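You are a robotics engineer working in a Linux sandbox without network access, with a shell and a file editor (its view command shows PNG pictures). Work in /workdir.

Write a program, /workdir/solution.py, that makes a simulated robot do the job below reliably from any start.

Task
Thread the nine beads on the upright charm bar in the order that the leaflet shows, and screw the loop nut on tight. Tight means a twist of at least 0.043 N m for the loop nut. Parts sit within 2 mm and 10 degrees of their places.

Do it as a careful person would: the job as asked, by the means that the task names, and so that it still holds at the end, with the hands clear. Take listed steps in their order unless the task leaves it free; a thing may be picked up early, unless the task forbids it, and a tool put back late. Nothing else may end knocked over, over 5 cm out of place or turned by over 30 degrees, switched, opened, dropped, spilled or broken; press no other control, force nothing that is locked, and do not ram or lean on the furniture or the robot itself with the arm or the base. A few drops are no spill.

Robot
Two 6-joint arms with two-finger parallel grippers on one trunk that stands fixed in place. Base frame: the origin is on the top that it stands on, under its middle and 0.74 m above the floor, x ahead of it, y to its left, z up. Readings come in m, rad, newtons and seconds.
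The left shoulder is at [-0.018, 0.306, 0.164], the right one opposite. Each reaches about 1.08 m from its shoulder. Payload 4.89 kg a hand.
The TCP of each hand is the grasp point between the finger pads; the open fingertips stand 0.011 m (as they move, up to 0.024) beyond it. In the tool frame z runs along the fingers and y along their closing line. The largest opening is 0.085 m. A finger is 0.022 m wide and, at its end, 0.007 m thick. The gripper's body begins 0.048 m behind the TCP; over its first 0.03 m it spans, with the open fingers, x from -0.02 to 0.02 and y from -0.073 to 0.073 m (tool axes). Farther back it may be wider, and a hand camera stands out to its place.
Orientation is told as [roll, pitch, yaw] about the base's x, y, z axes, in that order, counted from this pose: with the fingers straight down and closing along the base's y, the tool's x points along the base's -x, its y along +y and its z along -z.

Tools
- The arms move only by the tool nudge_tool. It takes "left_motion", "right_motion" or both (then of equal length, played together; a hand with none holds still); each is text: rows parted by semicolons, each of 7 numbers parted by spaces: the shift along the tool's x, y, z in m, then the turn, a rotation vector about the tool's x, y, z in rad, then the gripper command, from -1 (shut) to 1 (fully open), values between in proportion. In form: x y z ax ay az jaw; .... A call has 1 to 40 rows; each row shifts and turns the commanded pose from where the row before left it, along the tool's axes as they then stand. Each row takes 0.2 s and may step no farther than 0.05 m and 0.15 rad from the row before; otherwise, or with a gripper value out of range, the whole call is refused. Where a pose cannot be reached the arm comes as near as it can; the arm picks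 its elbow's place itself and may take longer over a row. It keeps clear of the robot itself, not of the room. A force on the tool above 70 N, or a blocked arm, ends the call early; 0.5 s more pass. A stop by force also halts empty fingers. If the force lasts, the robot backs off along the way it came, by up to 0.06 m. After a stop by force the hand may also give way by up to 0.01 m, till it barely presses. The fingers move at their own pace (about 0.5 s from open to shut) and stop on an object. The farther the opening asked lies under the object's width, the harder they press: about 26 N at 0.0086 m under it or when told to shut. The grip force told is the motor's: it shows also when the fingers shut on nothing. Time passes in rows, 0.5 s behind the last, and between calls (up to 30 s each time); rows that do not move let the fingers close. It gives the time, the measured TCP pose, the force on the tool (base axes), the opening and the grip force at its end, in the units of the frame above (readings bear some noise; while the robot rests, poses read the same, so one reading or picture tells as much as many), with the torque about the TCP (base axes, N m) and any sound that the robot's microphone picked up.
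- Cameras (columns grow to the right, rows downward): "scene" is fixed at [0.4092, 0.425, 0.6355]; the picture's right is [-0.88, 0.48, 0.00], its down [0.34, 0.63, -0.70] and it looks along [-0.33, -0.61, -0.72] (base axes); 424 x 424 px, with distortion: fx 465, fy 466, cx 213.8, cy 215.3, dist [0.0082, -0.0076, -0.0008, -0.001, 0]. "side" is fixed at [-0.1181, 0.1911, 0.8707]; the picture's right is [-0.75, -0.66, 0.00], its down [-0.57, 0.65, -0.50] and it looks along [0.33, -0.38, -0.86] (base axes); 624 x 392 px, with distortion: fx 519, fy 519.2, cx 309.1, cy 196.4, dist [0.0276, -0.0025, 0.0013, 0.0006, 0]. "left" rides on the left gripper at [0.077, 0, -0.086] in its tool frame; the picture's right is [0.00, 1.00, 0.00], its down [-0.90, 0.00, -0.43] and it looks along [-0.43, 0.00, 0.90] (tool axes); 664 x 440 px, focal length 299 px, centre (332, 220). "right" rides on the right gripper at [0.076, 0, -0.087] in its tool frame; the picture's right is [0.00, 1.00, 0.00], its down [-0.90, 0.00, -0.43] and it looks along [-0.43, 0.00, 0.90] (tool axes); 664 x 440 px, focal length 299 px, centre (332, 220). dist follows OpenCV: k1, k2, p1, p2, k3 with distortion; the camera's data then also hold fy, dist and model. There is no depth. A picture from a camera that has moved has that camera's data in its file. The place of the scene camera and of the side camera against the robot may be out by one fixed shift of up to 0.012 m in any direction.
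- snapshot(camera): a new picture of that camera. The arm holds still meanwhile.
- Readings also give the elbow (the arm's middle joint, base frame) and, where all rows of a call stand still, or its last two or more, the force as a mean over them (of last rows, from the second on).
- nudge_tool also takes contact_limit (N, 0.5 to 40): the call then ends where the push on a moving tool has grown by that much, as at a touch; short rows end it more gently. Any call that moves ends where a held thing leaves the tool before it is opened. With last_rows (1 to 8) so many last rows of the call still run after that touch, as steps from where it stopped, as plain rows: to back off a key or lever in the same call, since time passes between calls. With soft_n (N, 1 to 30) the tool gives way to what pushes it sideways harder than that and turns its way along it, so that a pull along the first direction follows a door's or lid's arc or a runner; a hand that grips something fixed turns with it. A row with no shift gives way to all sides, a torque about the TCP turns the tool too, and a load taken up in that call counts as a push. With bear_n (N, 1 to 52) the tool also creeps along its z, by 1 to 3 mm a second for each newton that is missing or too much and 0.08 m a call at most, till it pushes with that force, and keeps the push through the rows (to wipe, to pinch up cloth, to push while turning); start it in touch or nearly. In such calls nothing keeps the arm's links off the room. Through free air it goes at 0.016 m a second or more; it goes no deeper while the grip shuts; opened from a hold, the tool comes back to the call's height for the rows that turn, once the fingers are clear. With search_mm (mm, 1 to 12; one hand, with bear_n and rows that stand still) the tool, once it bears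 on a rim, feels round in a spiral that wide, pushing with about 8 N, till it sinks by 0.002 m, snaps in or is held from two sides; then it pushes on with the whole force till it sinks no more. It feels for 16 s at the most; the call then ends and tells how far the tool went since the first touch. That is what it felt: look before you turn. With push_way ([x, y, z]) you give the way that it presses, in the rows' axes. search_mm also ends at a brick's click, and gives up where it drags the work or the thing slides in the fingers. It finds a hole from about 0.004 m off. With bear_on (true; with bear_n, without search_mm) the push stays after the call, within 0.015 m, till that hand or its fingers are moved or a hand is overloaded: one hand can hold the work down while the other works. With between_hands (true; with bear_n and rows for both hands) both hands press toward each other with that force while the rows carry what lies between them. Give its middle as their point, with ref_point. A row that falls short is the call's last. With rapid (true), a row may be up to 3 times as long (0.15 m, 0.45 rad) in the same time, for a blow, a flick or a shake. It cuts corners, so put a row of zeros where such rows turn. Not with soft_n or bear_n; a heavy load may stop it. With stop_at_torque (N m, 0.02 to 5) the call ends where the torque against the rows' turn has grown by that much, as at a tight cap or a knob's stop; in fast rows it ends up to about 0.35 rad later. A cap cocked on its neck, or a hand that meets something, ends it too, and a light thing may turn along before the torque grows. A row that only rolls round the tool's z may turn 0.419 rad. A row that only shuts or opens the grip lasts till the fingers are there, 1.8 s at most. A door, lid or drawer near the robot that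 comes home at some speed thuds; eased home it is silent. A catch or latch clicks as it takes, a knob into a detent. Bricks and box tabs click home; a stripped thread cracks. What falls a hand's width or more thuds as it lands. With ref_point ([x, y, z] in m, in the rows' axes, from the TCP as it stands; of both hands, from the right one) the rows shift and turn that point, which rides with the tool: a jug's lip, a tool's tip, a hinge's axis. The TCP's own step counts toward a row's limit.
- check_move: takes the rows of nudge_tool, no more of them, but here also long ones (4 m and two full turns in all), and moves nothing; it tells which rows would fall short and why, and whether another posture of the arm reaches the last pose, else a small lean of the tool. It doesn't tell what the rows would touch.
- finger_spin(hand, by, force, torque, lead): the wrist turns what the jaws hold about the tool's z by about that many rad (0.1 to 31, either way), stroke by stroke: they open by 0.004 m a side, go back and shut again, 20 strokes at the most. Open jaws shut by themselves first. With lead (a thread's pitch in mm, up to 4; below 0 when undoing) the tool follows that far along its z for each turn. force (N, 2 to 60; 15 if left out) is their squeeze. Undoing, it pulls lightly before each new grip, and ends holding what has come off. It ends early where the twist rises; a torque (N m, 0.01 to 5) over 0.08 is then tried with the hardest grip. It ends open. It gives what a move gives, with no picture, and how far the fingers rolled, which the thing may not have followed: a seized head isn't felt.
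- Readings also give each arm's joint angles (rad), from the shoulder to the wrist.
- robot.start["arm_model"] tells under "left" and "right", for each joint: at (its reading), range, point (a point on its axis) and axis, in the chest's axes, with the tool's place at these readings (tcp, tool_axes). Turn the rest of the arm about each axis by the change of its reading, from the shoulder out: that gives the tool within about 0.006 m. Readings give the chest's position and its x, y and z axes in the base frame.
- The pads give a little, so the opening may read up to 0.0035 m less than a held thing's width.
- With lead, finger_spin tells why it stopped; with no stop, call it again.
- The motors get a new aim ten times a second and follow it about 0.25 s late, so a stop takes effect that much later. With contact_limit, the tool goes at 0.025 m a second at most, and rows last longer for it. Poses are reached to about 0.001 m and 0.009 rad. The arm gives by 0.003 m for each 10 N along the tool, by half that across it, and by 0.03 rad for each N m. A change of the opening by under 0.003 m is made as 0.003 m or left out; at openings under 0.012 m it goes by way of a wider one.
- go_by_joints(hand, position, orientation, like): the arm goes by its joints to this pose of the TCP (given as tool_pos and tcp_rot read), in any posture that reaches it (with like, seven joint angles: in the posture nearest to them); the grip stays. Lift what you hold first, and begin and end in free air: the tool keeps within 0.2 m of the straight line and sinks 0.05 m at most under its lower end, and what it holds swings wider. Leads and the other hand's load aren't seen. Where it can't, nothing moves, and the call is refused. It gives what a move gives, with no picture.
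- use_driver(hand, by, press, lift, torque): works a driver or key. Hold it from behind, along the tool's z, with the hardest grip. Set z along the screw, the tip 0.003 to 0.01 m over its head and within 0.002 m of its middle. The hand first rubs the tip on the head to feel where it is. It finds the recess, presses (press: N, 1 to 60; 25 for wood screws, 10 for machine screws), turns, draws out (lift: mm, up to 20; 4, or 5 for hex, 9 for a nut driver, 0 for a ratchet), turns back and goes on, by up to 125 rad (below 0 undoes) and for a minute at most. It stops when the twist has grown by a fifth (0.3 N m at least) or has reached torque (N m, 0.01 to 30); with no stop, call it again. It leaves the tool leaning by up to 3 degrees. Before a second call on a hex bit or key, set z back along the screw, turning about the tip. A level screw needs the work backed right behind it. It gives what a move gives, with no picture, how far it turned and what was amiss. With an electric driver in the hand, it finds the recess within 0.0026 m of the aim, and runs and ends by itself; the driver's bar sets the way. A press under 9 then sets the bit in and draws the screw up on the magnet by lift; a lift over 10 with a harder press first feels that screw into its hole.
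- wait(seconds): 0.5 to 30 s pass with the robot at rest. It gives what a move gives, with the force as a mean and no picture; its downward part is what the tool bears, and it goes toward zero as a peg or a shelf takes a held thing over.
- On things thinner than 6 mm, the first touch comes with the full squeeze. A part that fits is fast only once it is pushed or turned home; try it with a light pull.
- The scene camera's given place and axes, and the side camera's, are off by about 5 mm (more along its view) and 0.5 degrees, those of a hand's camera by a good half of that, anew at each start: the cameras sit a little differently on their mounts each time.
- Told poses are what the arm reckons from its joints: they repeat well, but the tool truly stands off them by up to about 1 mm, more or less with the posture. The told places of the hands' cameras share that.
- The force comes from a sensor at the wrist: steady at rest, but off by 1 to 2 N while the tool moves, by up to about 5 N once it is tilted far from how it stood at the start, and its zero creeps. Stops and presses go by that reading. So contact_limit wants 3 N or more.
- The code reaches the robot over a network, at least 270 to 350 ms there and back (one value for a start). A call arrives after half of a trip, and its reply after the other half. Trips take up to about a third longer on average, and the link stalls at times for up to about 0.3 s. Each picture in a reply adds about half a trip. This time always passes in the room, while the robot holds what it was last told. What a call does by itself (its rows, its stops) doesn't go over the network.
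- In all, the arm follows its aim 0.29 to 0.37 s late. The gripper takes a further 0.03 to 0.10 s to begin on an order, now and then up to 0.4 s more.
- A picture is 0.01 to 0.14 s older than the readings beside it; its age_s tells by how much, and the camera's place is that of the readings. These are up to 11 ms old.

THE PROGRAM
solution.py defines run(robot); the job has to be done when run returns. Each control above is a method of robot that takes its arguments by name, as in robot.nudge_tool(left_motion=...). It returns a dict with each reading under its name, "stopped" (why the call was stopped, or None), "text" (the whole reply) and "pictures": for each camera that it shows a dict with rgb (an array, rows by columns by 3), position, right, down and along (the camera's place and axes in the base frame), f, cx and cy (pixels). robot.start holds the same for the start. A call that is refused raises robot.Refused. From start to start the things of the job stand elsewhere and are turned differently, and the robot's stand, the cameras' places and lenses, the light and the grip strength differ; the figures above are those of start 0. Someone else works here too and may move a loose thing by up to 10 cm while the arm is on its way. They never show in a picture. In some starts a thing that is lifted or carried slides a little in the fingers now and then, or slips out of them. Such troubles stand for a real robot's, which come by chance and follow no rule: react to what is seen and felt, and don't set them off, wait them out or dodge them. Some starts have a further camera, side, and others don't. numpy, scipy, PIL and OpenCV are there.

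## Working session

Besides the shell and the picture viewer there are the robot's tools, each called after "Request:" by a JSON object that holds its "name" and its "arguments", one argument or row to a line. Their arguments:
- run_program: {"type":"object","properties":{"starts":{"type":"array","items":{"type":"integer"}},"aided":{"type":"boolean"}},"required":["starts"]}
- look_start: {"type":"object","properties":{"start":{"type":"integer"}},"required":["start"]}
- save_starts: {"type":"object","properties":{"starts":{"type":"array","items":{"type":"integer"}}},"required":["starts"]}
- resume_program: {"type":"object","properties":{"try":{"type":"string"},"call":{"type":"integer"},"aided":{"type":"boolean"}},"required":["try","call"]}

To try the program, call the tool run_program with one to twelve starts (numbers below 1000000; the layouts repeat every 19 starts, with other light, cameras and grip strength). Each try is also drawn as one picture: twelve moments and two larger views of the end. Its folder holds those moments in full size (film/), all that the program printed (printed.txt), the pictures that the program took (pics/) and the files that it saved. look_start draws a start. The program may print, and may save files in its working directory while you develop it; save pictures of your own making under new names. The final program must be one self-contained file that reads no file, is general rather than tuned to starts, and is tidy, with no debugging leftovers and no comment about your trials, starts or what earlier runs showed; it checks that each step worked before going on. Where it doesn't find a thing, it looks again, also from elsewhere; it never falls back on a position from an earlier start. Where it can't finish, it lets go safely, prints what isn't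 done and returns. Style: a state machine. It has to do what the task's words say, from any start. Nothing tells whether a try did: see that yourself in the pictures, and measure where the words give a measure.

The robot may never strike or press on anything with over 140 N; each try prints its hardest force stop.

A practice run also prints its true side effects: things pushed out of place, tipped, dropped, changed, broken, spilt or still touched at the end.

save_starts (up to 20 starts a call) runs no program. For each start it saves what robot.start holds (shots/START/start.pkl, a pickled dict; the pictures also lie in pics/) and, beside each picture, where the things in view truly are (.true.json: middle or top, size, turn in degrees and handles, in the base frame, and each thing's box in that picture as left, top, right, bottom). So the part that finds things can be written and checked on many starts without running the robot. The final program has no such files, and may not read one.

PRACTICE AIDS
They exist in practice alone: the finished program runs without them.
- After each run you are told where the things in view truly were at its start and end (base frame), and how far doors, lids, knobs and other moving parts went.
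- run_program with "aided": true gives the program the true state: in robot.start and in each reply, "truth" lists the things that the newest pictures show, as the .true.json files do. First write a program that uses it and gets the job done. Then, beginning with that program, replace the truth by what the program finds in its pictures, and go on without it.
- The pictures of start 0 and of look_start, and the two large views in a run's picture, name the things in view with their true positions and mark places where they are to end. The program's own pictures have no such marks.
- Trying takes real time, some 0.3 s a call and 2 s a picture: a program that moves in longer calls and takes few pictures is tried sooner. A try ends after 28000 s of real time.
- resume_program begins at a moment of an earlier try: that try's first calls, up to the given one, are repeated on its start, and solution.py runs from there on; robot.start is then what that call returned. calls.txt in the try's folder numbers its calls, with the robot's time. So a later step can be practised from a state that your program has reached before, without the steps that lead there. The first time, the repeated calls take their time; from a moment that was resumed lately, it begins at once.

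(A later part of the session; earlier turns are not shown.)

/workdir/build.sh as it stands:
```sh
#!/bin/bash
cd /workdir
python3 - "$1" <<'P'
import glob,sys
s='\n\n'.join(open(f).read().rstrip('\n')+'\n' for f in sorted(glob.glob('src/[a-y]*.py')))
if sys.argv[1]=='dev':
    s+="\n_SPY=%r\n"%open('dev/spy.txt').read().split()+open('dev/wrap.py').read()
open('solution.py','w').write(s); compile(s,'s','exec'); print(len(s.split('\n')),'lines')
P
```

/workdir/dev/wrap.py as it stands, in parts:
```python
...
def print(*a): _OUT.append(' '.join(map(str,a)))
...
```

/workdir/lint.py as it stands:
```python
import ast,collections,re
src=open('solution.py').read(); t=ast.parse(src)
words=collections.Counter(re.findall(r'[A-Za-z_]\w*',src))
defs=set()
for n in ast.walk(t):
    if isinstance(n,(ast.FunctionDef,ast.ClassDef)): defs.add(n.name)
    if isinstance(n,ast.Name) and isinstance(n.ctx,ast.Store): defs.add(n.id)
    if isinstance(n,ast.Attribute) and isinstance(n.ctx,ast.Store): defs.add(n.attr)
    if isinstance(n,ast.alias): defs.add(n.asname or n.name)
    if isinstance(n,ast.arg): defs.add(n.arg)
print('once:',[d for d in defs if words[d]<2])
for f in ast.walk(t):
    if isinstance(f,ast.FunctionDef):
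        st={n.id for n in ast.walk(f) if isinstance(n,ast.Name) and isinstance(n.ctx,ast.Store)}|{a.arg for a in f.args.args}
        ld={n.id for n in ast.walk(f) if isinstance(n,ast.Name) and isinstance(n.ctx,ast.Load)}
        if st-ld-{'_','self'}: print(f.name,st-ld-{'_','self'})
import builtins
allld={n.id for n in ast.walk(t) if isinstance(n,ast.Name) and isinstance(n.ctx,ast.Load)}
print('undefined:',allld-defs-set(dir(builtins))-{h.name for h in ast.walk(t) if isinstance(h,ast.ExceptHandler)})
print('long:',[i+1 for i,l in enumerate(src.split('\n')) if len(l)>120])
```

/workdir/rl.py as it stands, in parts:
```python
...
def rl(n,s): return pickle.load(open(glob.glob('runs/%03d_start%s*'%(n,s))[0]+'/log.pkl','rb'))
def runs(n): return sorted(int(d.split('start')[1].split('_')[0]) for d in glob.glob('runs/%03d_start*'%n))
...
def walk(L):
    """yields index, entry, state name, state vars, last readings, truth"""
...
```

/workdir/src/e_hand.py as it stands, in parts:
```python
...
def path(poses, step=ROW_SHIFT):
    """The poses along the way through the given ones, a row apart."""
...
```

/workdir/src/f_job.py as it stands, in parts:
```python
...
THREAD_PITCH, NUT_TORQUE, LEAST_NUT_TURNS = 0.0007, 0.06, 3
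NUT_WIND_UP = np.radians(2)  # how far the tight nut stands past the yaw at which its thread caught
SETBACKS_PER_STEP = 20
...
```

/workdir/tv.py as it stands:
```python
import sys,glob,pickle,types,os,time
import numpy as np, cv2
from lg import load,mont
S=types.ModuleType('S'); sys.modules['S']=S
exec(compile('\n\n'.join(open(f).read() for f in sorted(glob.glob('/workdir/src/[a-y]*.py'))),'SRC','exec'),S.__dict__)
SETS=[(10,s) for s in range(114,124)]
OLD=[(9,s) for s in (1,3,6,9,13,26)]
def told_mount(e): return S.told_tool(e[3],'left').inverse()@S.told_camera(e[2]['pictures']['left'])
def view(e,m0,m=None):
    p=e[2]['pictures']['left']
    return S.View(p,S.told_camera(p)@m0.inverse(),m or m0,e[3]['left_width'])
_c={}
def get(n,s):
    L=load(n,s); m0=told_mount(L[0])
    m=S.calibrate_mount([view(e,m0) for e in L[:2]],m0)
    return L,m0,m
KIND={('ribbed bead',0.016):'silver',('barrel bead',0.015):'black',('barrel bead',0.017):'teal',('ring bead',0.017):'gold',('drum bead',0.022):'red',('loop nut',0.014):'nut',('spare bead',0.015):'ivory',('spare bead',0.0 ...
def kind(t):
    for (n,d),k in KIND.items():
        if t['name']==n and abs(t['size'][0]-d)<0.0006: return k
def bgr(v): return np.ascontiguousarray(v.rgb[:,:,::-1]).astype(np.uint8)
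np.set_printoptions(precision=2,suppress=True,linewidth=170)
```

```bash
cd /workdir; python3 rl.py 26 542 322 385 silver | cut -c1-190; echo; python3 rl.py 26 545 352 450 nut | cut -c1-190
```

```text
322 == approach 352.2 silver place [ 0.3233 -0.2884] grip [1.31 0.   0.01]
323   #200 check every row is in reach
324   #201 nudge_  [ 0.3227 -0.2881  0.0699] [0.002, 0.004, -0.265] 0.0296 [-0.1, -0.6, 0.5] 
325   #202 snap [([0.311, -0.092, 0.075], 3), ([0.324, -0.29, 0.008], 0)]
326   fn fit_bead (array([ 0.3235, -0.2912,  0.008 ]), np.float64(1.89), np.float32(1.04))
327   fn identify ('silver', array([ 0.3235, -0.2912,  0.008 ]))
328   #203 check every row is in reach
329 == grasp 357.1 silver place [ 0.3235 -0.2912] grip [-0.26  0.    0.  ]
330   #204 nudge_  [ 0.3224 -0.2919  0.0571] [0.002, -0.005, -0.267] 0.0296 [-0.1, -0.1, 0.1] 
331   #205 nudge_  [ 0.3243 -0.291   0.0572] [-0.004, 0.001, -0.257] 0.0296 [0.2, 0.7, 0.4] 
332   #206 nudge_  [ 0.3233 -0.2916  0.0571] [-0.004, 0.001, -0.257] 0.0296 [-0.1, 0.5, 0.5] 
333   #207 nudge_ 3.0 [ 0.3229 -0.2912  0.0287] [0.004, 0.005, -0.265] 0.0293 [-0.4, 0.0, 0.9] stopped in row 17 (left hand): the force on the tool changed by as muc
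334   #208 nudge_  [ 0.324  -0.2905  0.0303] [0.002, -0.005, -0.265] 0.0296 [-0.6, 0.0, 0.1] 
335   #209 snap [([0.311, -0.092, 0.075], 3), ([0.324, -0.29, 0.008], 0)]
336   fn fit_bead (array([ 0.3227, -0.2908,  0.0097]), np.float64(2.01), np.float32(1.01))
337   #210 nudge_  [ 0.324  -0.2906  0.0305] [0.002, -0.007, -0.256] 0.0159 [-0.6, 0.1, 0.4] 
338 == aim 369.8 silver place [ 0.3235 -0.2912] grip [-0.26  0.    0.  ]
339   #211 nudge_  [ 0.3118 -0.0965  0.2246] [0.0, 0.007, -0.005] 0.0159 [-0.3, -0.6, -0.5] 
340   #212 snap [([0.311, -0.092, 0.075], 3), ([0.312, -0.096, 0.2], 1)]
341   fn find_tip [ 0.3105 -0.0963  0.175 ]
342   fn fit_held_bead (array([ 0.3093, -0.0966,  0.203 ]), np.float64(1.42), 0.0)
343 == thread_bead 373.0 silver place [ 0.3235 -0.2912] grip [-0.26  0.    0.  ]
344   #213 nudge_  [ 0.314  -0.0963  0.216 ] [0.005, -0.01, 0.003] 0.0159 [-0.3, -0.2, 0.6] 
345   #214 nudge_  [ 0.3134 -0.0975  0.2161] [0.005, -0.01, 0.003] 0.0159 [0.0, -0.6, 0.4] 
346   #215 nudge_  [ 0.3131 -0.0965  0.2161] [-0.007, -0.004, 0.012] 0.0159 [0.0, 0.1, -0.1] 
347   #216 nudge_ 3.0 [ 0.313  -0.0967  0.2017] [0.002, -0.002, 0.003] 0.0159 [-0.2, 0.2, -0.1] stopped in row 10 (left hand): the force on the tool changed by as muc
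348 !! the bead didn't go over the bar's tip
349 == put_down 380.1 silver place [ 0.3235 -0.2912] grip [-0.26  0.    0.  ]
350   #217 nudge_  [ 0.3099 -0.0798  0.3008] [0.0, 0.295, 0.002] 0.0159 [-0.4, 0.2, 0.3] 
351   #218 snap [([0.311, -0.092, 0.075], 3), ([0.303, -0.08, 0.277], 17)]
352   #219 check every row is in reach
353   #220 nudge_  [ 0.3258 -0.2917  0.041 ] [0.004, -0.003, 0.009] 0.0159 [-0.4, 0.1, 0.5] 
354   #221 nudge_ 3.0 [ 0.3258 -0.2917  0.0329] [0.004, -0.003, 0.007] 0.0159 [-0.4, -0.2, 1.2] stopped in row 7 (left hand): the force on the tool changed by as much
355   #222 nudge_  [ 0.3258 -0.2917  0.0329] [0.004, -0.003, 0.007] 0.0287 [-0.1, -0.5, 0.8] 
356   #223 nudge_  [ 0.3251 -0.2905  0.2255] [0.0, -0.005, 0.007] 0.0287 [-0.2, 0.3, 0.0] 
357 == survey 392.5 silver place [ 0.3235 -0.2912] grip [-0.26  0.    0.  ]
358   #224 nudge_  [ 0.3099 -0.0801  0.299 ] [0.0, 0.297, 0.002] 0.0853 [-0.8, 0.0, 1.2] 
359   #225 snap [([0.311, -0.092, 0.075], 3), ([0.326, -0.291, 0.008], 0)]
360 == approach 395.6 silver place [ 0.3255 -0.29  ] grip [-0.26  0.    0.  ]
361   #226 check every row is in reach
362   #227 nudge_  [ 0.3243 -0.2897  0.07  ] [0.0, 0.005, -0.527] 0.0287 [-0.2, 0.0, 1.3] 
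363   #228 snap [([0.311, -0.092, 0.075], 3), ([0.326, -0.291, 0.008], 0)]
364   fn fit_bead (array([ 0.3253, -0.2919,  0.008 ]), np.float64(1.85), np.float32(1.08))
365   fn identify ('silver', array([ 0.3253, -0.2919,  0.008 ]))
366   #229 check every row is in reach
367 == grasp 400.6 silver place [ 0.3253 -0.2919] grip [-0.52  0.    0.  ]
368   #230 nudge_  [ 0.3252 -0.2922  0.0574] [0.0, -0.005, -0.527] 0.0287 [-0.1, 0.9, 0.6] 
369   #231 nudge_ 3.0 [ 0.3252 -0.2925  0.0285] [0.0, -0.004, -0.527] 0.0287 [0.0, 0.1, 1.3] stopped in row 17 (left hand): the force on the tool changed by as muc
370   #232 nudge_  [ 0.3259 -0.2909  0.0306] [0.0, -0.004, -0.518] 0.0287 [-0.4, -0.1, 0.1] 
371   #233 snap [([0.311, -0.092, 0.075], 3), ([0.326, -0.291, 0.008], 0)]
372   fn fit_bead (array([ 0.3249, -0.2915,  0.0095]), np.float64(2.05), np.float32(0.84))
373   #234 nudge_  [ 0.3256 -0.2909  0.0306] [0.0, 0.0, -0.518] 0.0159 [-0.3, 0.3, 0.7] 
374 == aim 410.8 silver place [ 0.3253 -0.2919] grip [-0.52  0.    0.  ]
375   #235 nudge_  [ 0.3108 -0.0971  0.2248] [0.003, 0.0, 0.004] 0.0159 [0.0, -0.2, -0.2] 
376   #236 snap [([0.311, -0.092, 0.075], 3), ([0.311, -0.097, 0.203], 0)]
377   fn find_tip [ 0.3104 -0.096   0.175 ]
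378   fn fit_held_bead (array([ 0.3101, -0.0968,  0.2038]), np.float64(1.51), 0.0)
379 == thread_bead 414.0 silver place [ 0.3253 -0.2919] grip [-0.52  0.    0.  ]
380   #237 nudge_  [ 0.3104 -0.096   0.2155] [0.002, 0.0, 0.002] 0.0159 [-0.5, -0.1, 1.3] 
381   #238 nudge_ 3.0 [ 0.3106 -0.0969  0.1886] [-0.005, -0.002, 0.002] 0.0159 [-0.1, 0.6, 0.0] 
382   #239 nudge_ 4.0 [ 0.3112 -0.0957  0.1865] [-0.005, 0.0, 0.003] 0.0159 [-0.2, -0.3, 1.6] stopped in row 2 (left hand): the force on the tool changed by as much
383   #240 nudge_  [ 0.3112 -0.0957  0.1865] [-0.005, 0.0, 0.003] 0.0159 [-0.6, -0.3, 1.1] 
384   #241 nudge_  [ 0.3112 -0.0957  0.1864] [-0.005, 0.0, 0.003] 0.0345 [-0.2, -0.1, 0.7] 
385 == check_bead 423.7 silver place [ 0.3253 -0.2919] grip [-0.52  0.    0.  ]

352   #214 snap [([0.227, -0.282, 0.017], 0)]
353   fn find_tip [ 0.3115 -0.1433  0.175 ]
354   fn new_bead_shows True
355 == survey 362.4 nut place [ 0.3157 -0.3479] grip [-0.26  0.    0.  ]
356   #215 nudge_  [ 0.3096 -0.0802  0.3   ] [0.004, 0.298, 0.0] 0.0851 [0.5, -1.3, -0.3] 
357   #216 snap [([0.227, -0.282, 0.017], 0)]
358 == approach 365.4 nut place [ 0.2247 -0.2825] grip [-0.26  0.    0.  ]
359   #217 check every row is in reach
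360   #218 nudge_  [ 0.2262 -0.2828  0.0705] [-0.004, 0.003, -0.002] 0.0274 [-0.4, 0.1, 0.1] 
361   #219 snap [([0.227, -0.282, 0.017], 0)]
362   fn fit_bead (array([ 0.2307, -0.2822,  0.008 ]), np.float64(1.31), np.float32(0.05))
363   fn fit_nut (array([ 0.2277, -0.2827,  0.017 ]), np.float64(1.22), 0.0)
364   fn identify ('nut', array([ 0.2282, -0.2817,  0.017 ]))
365   #220 check every row is in reach
366 == grasp 370.1 nut place [ 0.2282 -0.2817] grip [0. 0. 0.]
367   #221 nudge_  [ 0.2279 -0.282   0.0566] [0.002, -0.003, 0.007] 0.0274 [-0.8, -0.8, 0.3] 
368   #222 nudge_ 3.0 [ 0.2281 -0.2822  0.0284] [0.0, -0.003, -0.002] 0.0274 [-0.5, -0.4, 1.2] stopped in row 17 (left hand): the force on the tool changed by as muc
369   #223 nudge_  [ 0.2277 -0.2813  0.0324] [0.002, -0.003, -0.002] 0.0274 [-0.7, -0.8, -0.8] 
370   #224 snap [([0.227, -0.282, 0.017], 0)]
371   fn fit_nut (array([ 0.2262, -0.2829,  0.0182]), np.float64(1.97), 0.0)
372   #225 nudge_  [ 0.2267 -0.2829  0.0323] [-0.002, 0.003, -0.002] 0.0274 [-0.9, 0.0, -0.7] 
373   #226 nudge_  [ 0.2266 -0.2829  0.0322] [-0.002, 0.003, -0.002] 0.0141 [-0.9, 0.0, -0.6] 
374 == aim 381.4 nut place [ 0.2282 -0.2817] grip [0. 0. 0.]
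375   #227 nudge_  [ 0.3105 -0.143   0.2252] [-0.002, 0.003, 0.005] 0.0141 [-0.6, -0.9, 0.0] 
376   #228 snap [([0.311, -0.143, 0.21], 0)]
377   fn find_tip [ 0.3112 -0.1432  0.175 ]
378   fn fit_nut (array([ 0.311 , -0.1427,  0.2118]), np.float64(2.16), 0.0)
379   fn fit_nut (array([ 0.311 , -0.1431,  0.2118]), np.float64(2.23), 0.0)
380 == start_nut 384.9 nut place [ 0.2282 -0.2817] grip [0. 0. 0.]
381   #229 nudge_  [ 0.312  -0.1435  0.2166] [-0.002, 0.005, -0.296] 0.0141 [-0.4, -1.0, 0.1] 
382   #230 nudge_ 3.0 [ 0.3121 -0.143   0.2026] [0.002, 0.005, -0.306] 0.0141 [-0.6, 0.3, 0.7] stopped in row 10 (left hand): the force on the tool changed by as muc
383   #231 snap [([0.312, -0.143, 0.187], 1)]
384   #232 nudge_  [ 0.3123 -0.1437  0.2078] [-0.005, 0.0, -0.305] 0.0141 [0.0, -0.7, -0.7] 
385   #233 snap [([0.313, -0.144, 0.192], 1)]
386   fn stack_follows False
387   #234 nudge_  [ 0.3118 -0.143   0.2149] [0.002, 0.005, -0.305] 0.0141 [-0.1, -1.3, -0.9] 
388   #235 snap [([0.312, -0.143, 0.199], 2)]
389   fn stack_follows False
390 !! the nut hasn't caught the thread
391 == put_down 394.4 nut place [ 0.2282 -0.2817] grip [0. 0. 0.]
392   #236 nudge_  [ 0.3101 -0.0803  0.3004] [0.004, 0.299, 0.0] 0.0141 [0.4, -0.6, -0.5] 
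393   #237 snap [([0.306, -0.08, 0.286], 18)]
394   #238 check every row is in reach
395   #239 nudge_  [ 0.2285 -0.2811  0.0424] [0.0, 0.002, 1.305] 0.0141 [-0.5, 0.4, -0.7] 
396   #240 nudge_ 3.0 [ 0.2285 -0.281   0.0324] [0.0, 0.0, 1.305] 0.0141 [-0.4, -1.0, 0.1] stopped in row 8 (left hand): the force on the tool changed by as much
397   #241 nudge_  [ 0.2285 -0.281   0.0323] [0.0, 0.0, 1.305] 0.027 [-0.5, -0.4, -0.4] 
398   #242 nudge_  [ 0.2282 -0.2805  0.2246] [-0.002, 0.004, 1.305] 0.027 [-0.9, -0.3, -0.5] 
399 == survey 408.2 nut place [ 0.2282 -0.2817] grip [0. 0. 0.]
400   #243 nudge_  [ 0.309  -0.0795  0.301 ] [-0.002, 0.302, 0.004] 0.0851 [-0.7, -1.8, -0.6] 
401   #244 snap [([0.228, -0.28, 0.017], 0)]
402 == approach 412.0 nut place [ 0.2264 -0.2808] grip [0. 0. 0.]
403   #245 check every row is in reach
404   #246 nudge_  [ 0.2268 -0.2801  0.0682] [0.002, -0.005, 0.255] 0.0274 [0.2, -0.7, -0.5] 
405   #247 snap [([0.228, -0.28, 0.017], 0)]
406   fn fit_bead (array([ 0.2311, -0.2794,  0.008 ]), np.float64(1.41), np.float32(0.23))
407   fn fit_nut (array([ 0.2301, -0.2792,  0.017 ]), np.float64(1.51), 0.0)
408   fn identify ('nut', array([ 0.2286, -0.2792,  0.017 ]))
409   #248 check every row is in reach
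410 == grasp 416.7 nut place [ 0.2286 -0.2792] grip [0.26 0.   0.  ]
411   #249 nudge_  [ 0.2288 -0.2797  0.058 ] [-0.002, 0.002, 0.264] 0.0274 [-1.4, -1.0, -0.2] 
412   #250 nudge_ 3.0 [ 0.2289 -0.2797  0.0283] [-0.002, 0.002, 0.264] 0.0274 [-0.1, -0.4, 0.4] stopped in row 18 (left hand): the force on the tool changed by as muc
413   #251 nudge_  [ 0.2284 -0.2786  0.0323] [0.0, -0.007, 0.265] 0.0274 [-0.2, -0.7, -0.4] 
414   #252 snap [([0.228, -0.28, 0.017], 0)]
415   fn fit_nut (array([ 0.229 , -0.2796,  0.0181]), np.float64(1.98), 0.0)
416   #253 nudge_  [ 0.2283 -0.2787  0.0324] [0.0, -0.007, 0.263] 0.0141 [-0.5, -0.7, -0.3] 
417 == aim 427.2 nut place [ 0.2286 -0.2792] grip [0.26 0.   0.  ]
418   #254 nudge_  [ 0.3128 -0.1445  0.2244] [0.003, 0.007, 0.002] 0.0141 [-0.2, -0.8, -1.2] 
419   #255 snap [([0.312, -0.144, 0.209], 1)]
420   fn find_tip [ 0.3107 -0.1441  0.175 ]
421   fn fit_nut (array([ 0.312 , -0.1443,  0.2094]), np.float64(1.56), 0.0)
422   fn fit_nut (array([ 0.3124, -0.1431,  0.2094]), np.float64(1.63), 0.0)
423 == start_nut 430.3 nut place [ 0.2286 -0.2792] grip [0.26 0.   0.  ]
424   #256 nudge_  [ 0.3109 -0.1448  0.2189] [0.002, -0.004, -1.398] 0.0141 [-0.3, -0.6, -0.6] 
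425   #257 nudge_ 3.0 [ 0.3108 -0.1443  0.2026] [0.002, -0.004, -1.4] 0.0141 [-1.2, 0.2, 0.3] stopped in row 11 (left hand): the force on the tool changed by as muc
426   #258 snap [([0.31, -0.144, 0.187], 1)]
427   #259 nudge_  [ 0.3108 -0.1439  0.2075] [0.002, -0.004, -1.4] 0.0141 [-0.7, -0.9, -0.6] 
428   #260 snap [([0.31, -0.144, 0.192], 1)]
429   fn stack_follows True
430   #261 nudge_ 3.0 [ 0.3109 -0.1443  0.2026] [0.002, -0.004, -1.4] 0.0141 [-1.5, -0.5, 2.0] 
431   #262 nudge_  [ 0.3106 -0.1435  0.2025] [0.004, -0.005, -1.4] 0.0141 [-1.0, -1.3, 4.0] 
432 == tighten 442.8 nut place [ 0.2286 -0.2792] grip [0.26 0.   0.  ]
433   #263 nudge_  [ 0.3107 -0.1435  0.2026] [0.002, -0.005, -1.4] 0.0217 [-0.7, -0.7, -0.7] 
434   #264 nudge_  [ 0.3099 -0.1417  0.2005] [0.002, -0.005, -1.4] 0.0217 [-0.4, -0.8, 0.3] 
435   #265 finger  [ 0.3105 -0.1418  0.1997] [-0.006, -0.007, -1.394] 0.0217 [-0.8, 0.0, -1.2] 
436   #266 nudge_  [ 0.3105 -0.1418  0.2018] [0.002, -0.005, -1.394] 0.0217 [-0.5, 0.2, -1.1] 
437   #267 finger  [ 0.3106 -0.1415  0.2007] [-0.002, -0.007, -1.393] 0.0217 [-1.1, -0.4, -0.2] 
438   #268 nudge_  [ 0.31   -0.1427  0.2009] [-0.002, -0.007, -1.395] 0.0217 [-0.6, -0.7, -0.1] 
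439   #269 finger  [ 0.3099 -0.1414  0.1996] [-0.005, 0.0, -1.395] 0.0217 [0.0, -1.4, -1.1] 
440   #270 nudge_  [ 0.3103 -0.1423  0.2005] [-0.005, 0.0, -1.395] 0.0217 [-0.4, -0.9, -1.0] 
441   #271 finger  [ 0.3119 -0.1423  0.1995] [-0.005, -0.005, -1.393] 0.0217 [-0.3, 0.1, -0.7] 
442   #272 nudge_  [ 0.3096 -0.1425  0.1997] [0.004, -0.004, -1.393] 0.0217 [-0.5, -0.8, -0.8] 
443   #273 finger  [ 0.3101 -0.1433  0.1983] [-0.003, -0.016, -1.389] 0.022 [0.6, -1.3, 0.1] 
444   #274 nudge_  [ 0.3098 -0.1428  0.1992] [0.002, 0.003, -1.389] 0.022 [-0.7, -1.4, -0.6] 
445   #275 finger  [ 0.3099 -0.1423  0.1977] [-0.01, 0.004, -1.391] 0.022 [-0.3, -0.4, -0.2] the twist at the wrist rose to the torque asked for
446   #276 nudge_  [ 0.3098 -0.1423  0.1977] [0.0, -0.004, -1.391] 0.022 [-0.4, -0.6, -0.2] 
447   #277 finger  [ 0.3095 -0.1426  0.1975] [0.002, -0.002, -1.562] 0.022 [-0.5, -1.5, 0.3] the twist at the wrist rose to the torque asked for
448 == withdraw 644.8  place [ 0.2286 -0.2792] grip [0.26 0.   0.  ]
449   #278 nudge_  [ 0.3095 -0.1426  0.1974] [0.002, -0.002, -1.562] 0.0338 [-0.4, -1.3, 0.3] 
450   #279 nudge_  [ 0.3098 -0.1427  0.3051] [0.003, -0.002, -1.562] 0.0338 [-0.7, -0.4, -0.4] 
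```

```bash
cd /workdir; cat > b10.py <<'P'
from rl import *
for n in map(int,sys.argv[1:]):
  for s in runs(n):
    L=rl(n,s); out=[]
    for i,e,st,V,R,T in walk(L):
        if e[0]=='call' and st in('aim','start_nut','tighten','withdraw') and V['to_do'][:1] in (['nut'],[]) and (e[1] in('snapshot',)):
            nut=[t for t in T if kind(t)=='nut']; bar=[t for t in T if t['name']=='charm bar']
            out.append('%s %s/%s'%(st[:3],nut and nut[0]['turn'],bar and bar[0]['turn']))
    ax=V['vice'][2]; print(n,s,'vice yaw %.1f'%np.degrees(np.arctan2(ax[1,0],ax[0,0])),out)
P
python3 - <<'P'
import sys; sys.path.insert(0,'/workdir')
from rl import *
L=rl(26,545)
for e in L:
    if e[0]=='call' and e[3].get('truth'): print(e[3]['truth'][0]); break
P
python3 b10.py 25 26
```

```text
{'name': 'ribbed bead', 'centre': [0.198, 0.027, 0.008], 'size': [0.016, 0.016, 0.008], 'yaw': -95.0, 'tilt': 0, 'foot_top_z': [0.004, 0.012]}Traceback (most recent call last):
  File "/workdir/b10.py", line 8, in <module>
    out.append('%s %s/%s'%(st[:3],nut and nut[0]['turn'],bar and bar[0]['turn']))
                                          ~~~~~~^^^^^^^^
KeyError: 'turn'
```

```bash
cd /workdir; sed -i "s/\['turn'\]/['yaw']/g" b10.py; python3 b10.py 19 20 25 26 2>&1 | cut -c1-200
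```

```text
19 399 vice yaw 0.0 ['aim -94.0/-90.0', 'sta -99.0/-91.0', 'sta -99.0/-91.0']
19 401 vice yaw 0.0 ['aim -116.0/-90.0', 'sta -100.0/-90.0', 'sta -99.0/-90.0']
19 404 vice yaw 0.0 ['aim -56.0/-90.0', 'sta -90.0/-90.0', 'sta -90.0/-90.0']
19 407 vice yaw 0.0 ['aim -71.0/-90.0', 'sta -92.0/-90.0', 'sta -92.0/-90.0']
19 410 vice yaw 0.0 ['aim -87.0/-90.0', 'sta -92.0/-90.0', 'sta -92.0/-90.0']
19 413 vice yaw 0.0 ['aim -70.0/-90.0', 'sta -94.0/-90.0', 'sta -94.0/-90.0']
20 320 vice yaw 0.0 ['aim -60.0/-90.0', 'sta -90.0/-90.0', 'sta -90.0/-90.0']
20 321 vice yaw 0.0 []
20 324 vice yaw 0.0 []
20 326 vice yaw 1.0 []
25 542 vice yaw 0.0 ['aim -47.0/-90.0', 'sta -89.0/-90.0', 'sta -89.0/-90.0']
25 544 vice yaw 0.0 []
25 545 vice yaw 0.0 ['aim -92.0/-90.0', 'sta -97.0/-90.0', 'sta -97.0/-90.0']
25 551 vice yaw 0.0 ['aim -109.0/-90.0', 'sta -92.0/-90.0', 'sta -92.0/-90.0']
26 542 vice yaw 0.0 ['aim -62.0/-90.0', 'sta -90.0/-90.0', 'sta -90.0/-90.0']
26 544 vice yaw 0.0 ['aim -78.0/-90.0', 'sta -93.0/-90.0', 'sta -93.0/-90.0']
26 545 vice yaw 0.0 ['aim -76.0/-90.0', 'sta -94.0/-90.0', 'sta -94.0/-90.0', 'sta -94.0/-90.0', 'aim -17.0/-90.0', 'sta -97.0/-90.0', 'sta -97.0/-90.0']
26 551 vice yaw 0.0 ['aim -109.0/-90.0', 'sta -93.0/-90.0', 'sta -93.0/-90.0']
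26 563 vice yaw 0.0 ['aim -78.0/-90.0', 'sta -95.0/-90.0', 'sta -95.0/-90.0']
26 582 vice yaw 0.0 ['aim -77.0/-90.0', 'sta -90.0/-90.0', 'sta -90.0/-90.0']
```

```bash
cd /workdir; sed -i 's/NUT_WIND_UP = np.radians(2)/NUT_WIND_UP = np.radians(1)/' src/f_job.py; ./build.sh final; python3 lint.py; cp solution.py final_v5.py
```

```text
1131 lines
once: ['recover', 'grasp', 'survey', 'check_bead', 'read_leaflet', 'park', 'withdraw', 'put_down', 'tighten', 'start_nut', 'approach', '__matmul__', 'calibrate', 'find_bar', 'give_up', 'thread_bead']
undefined: set()
long: []
```

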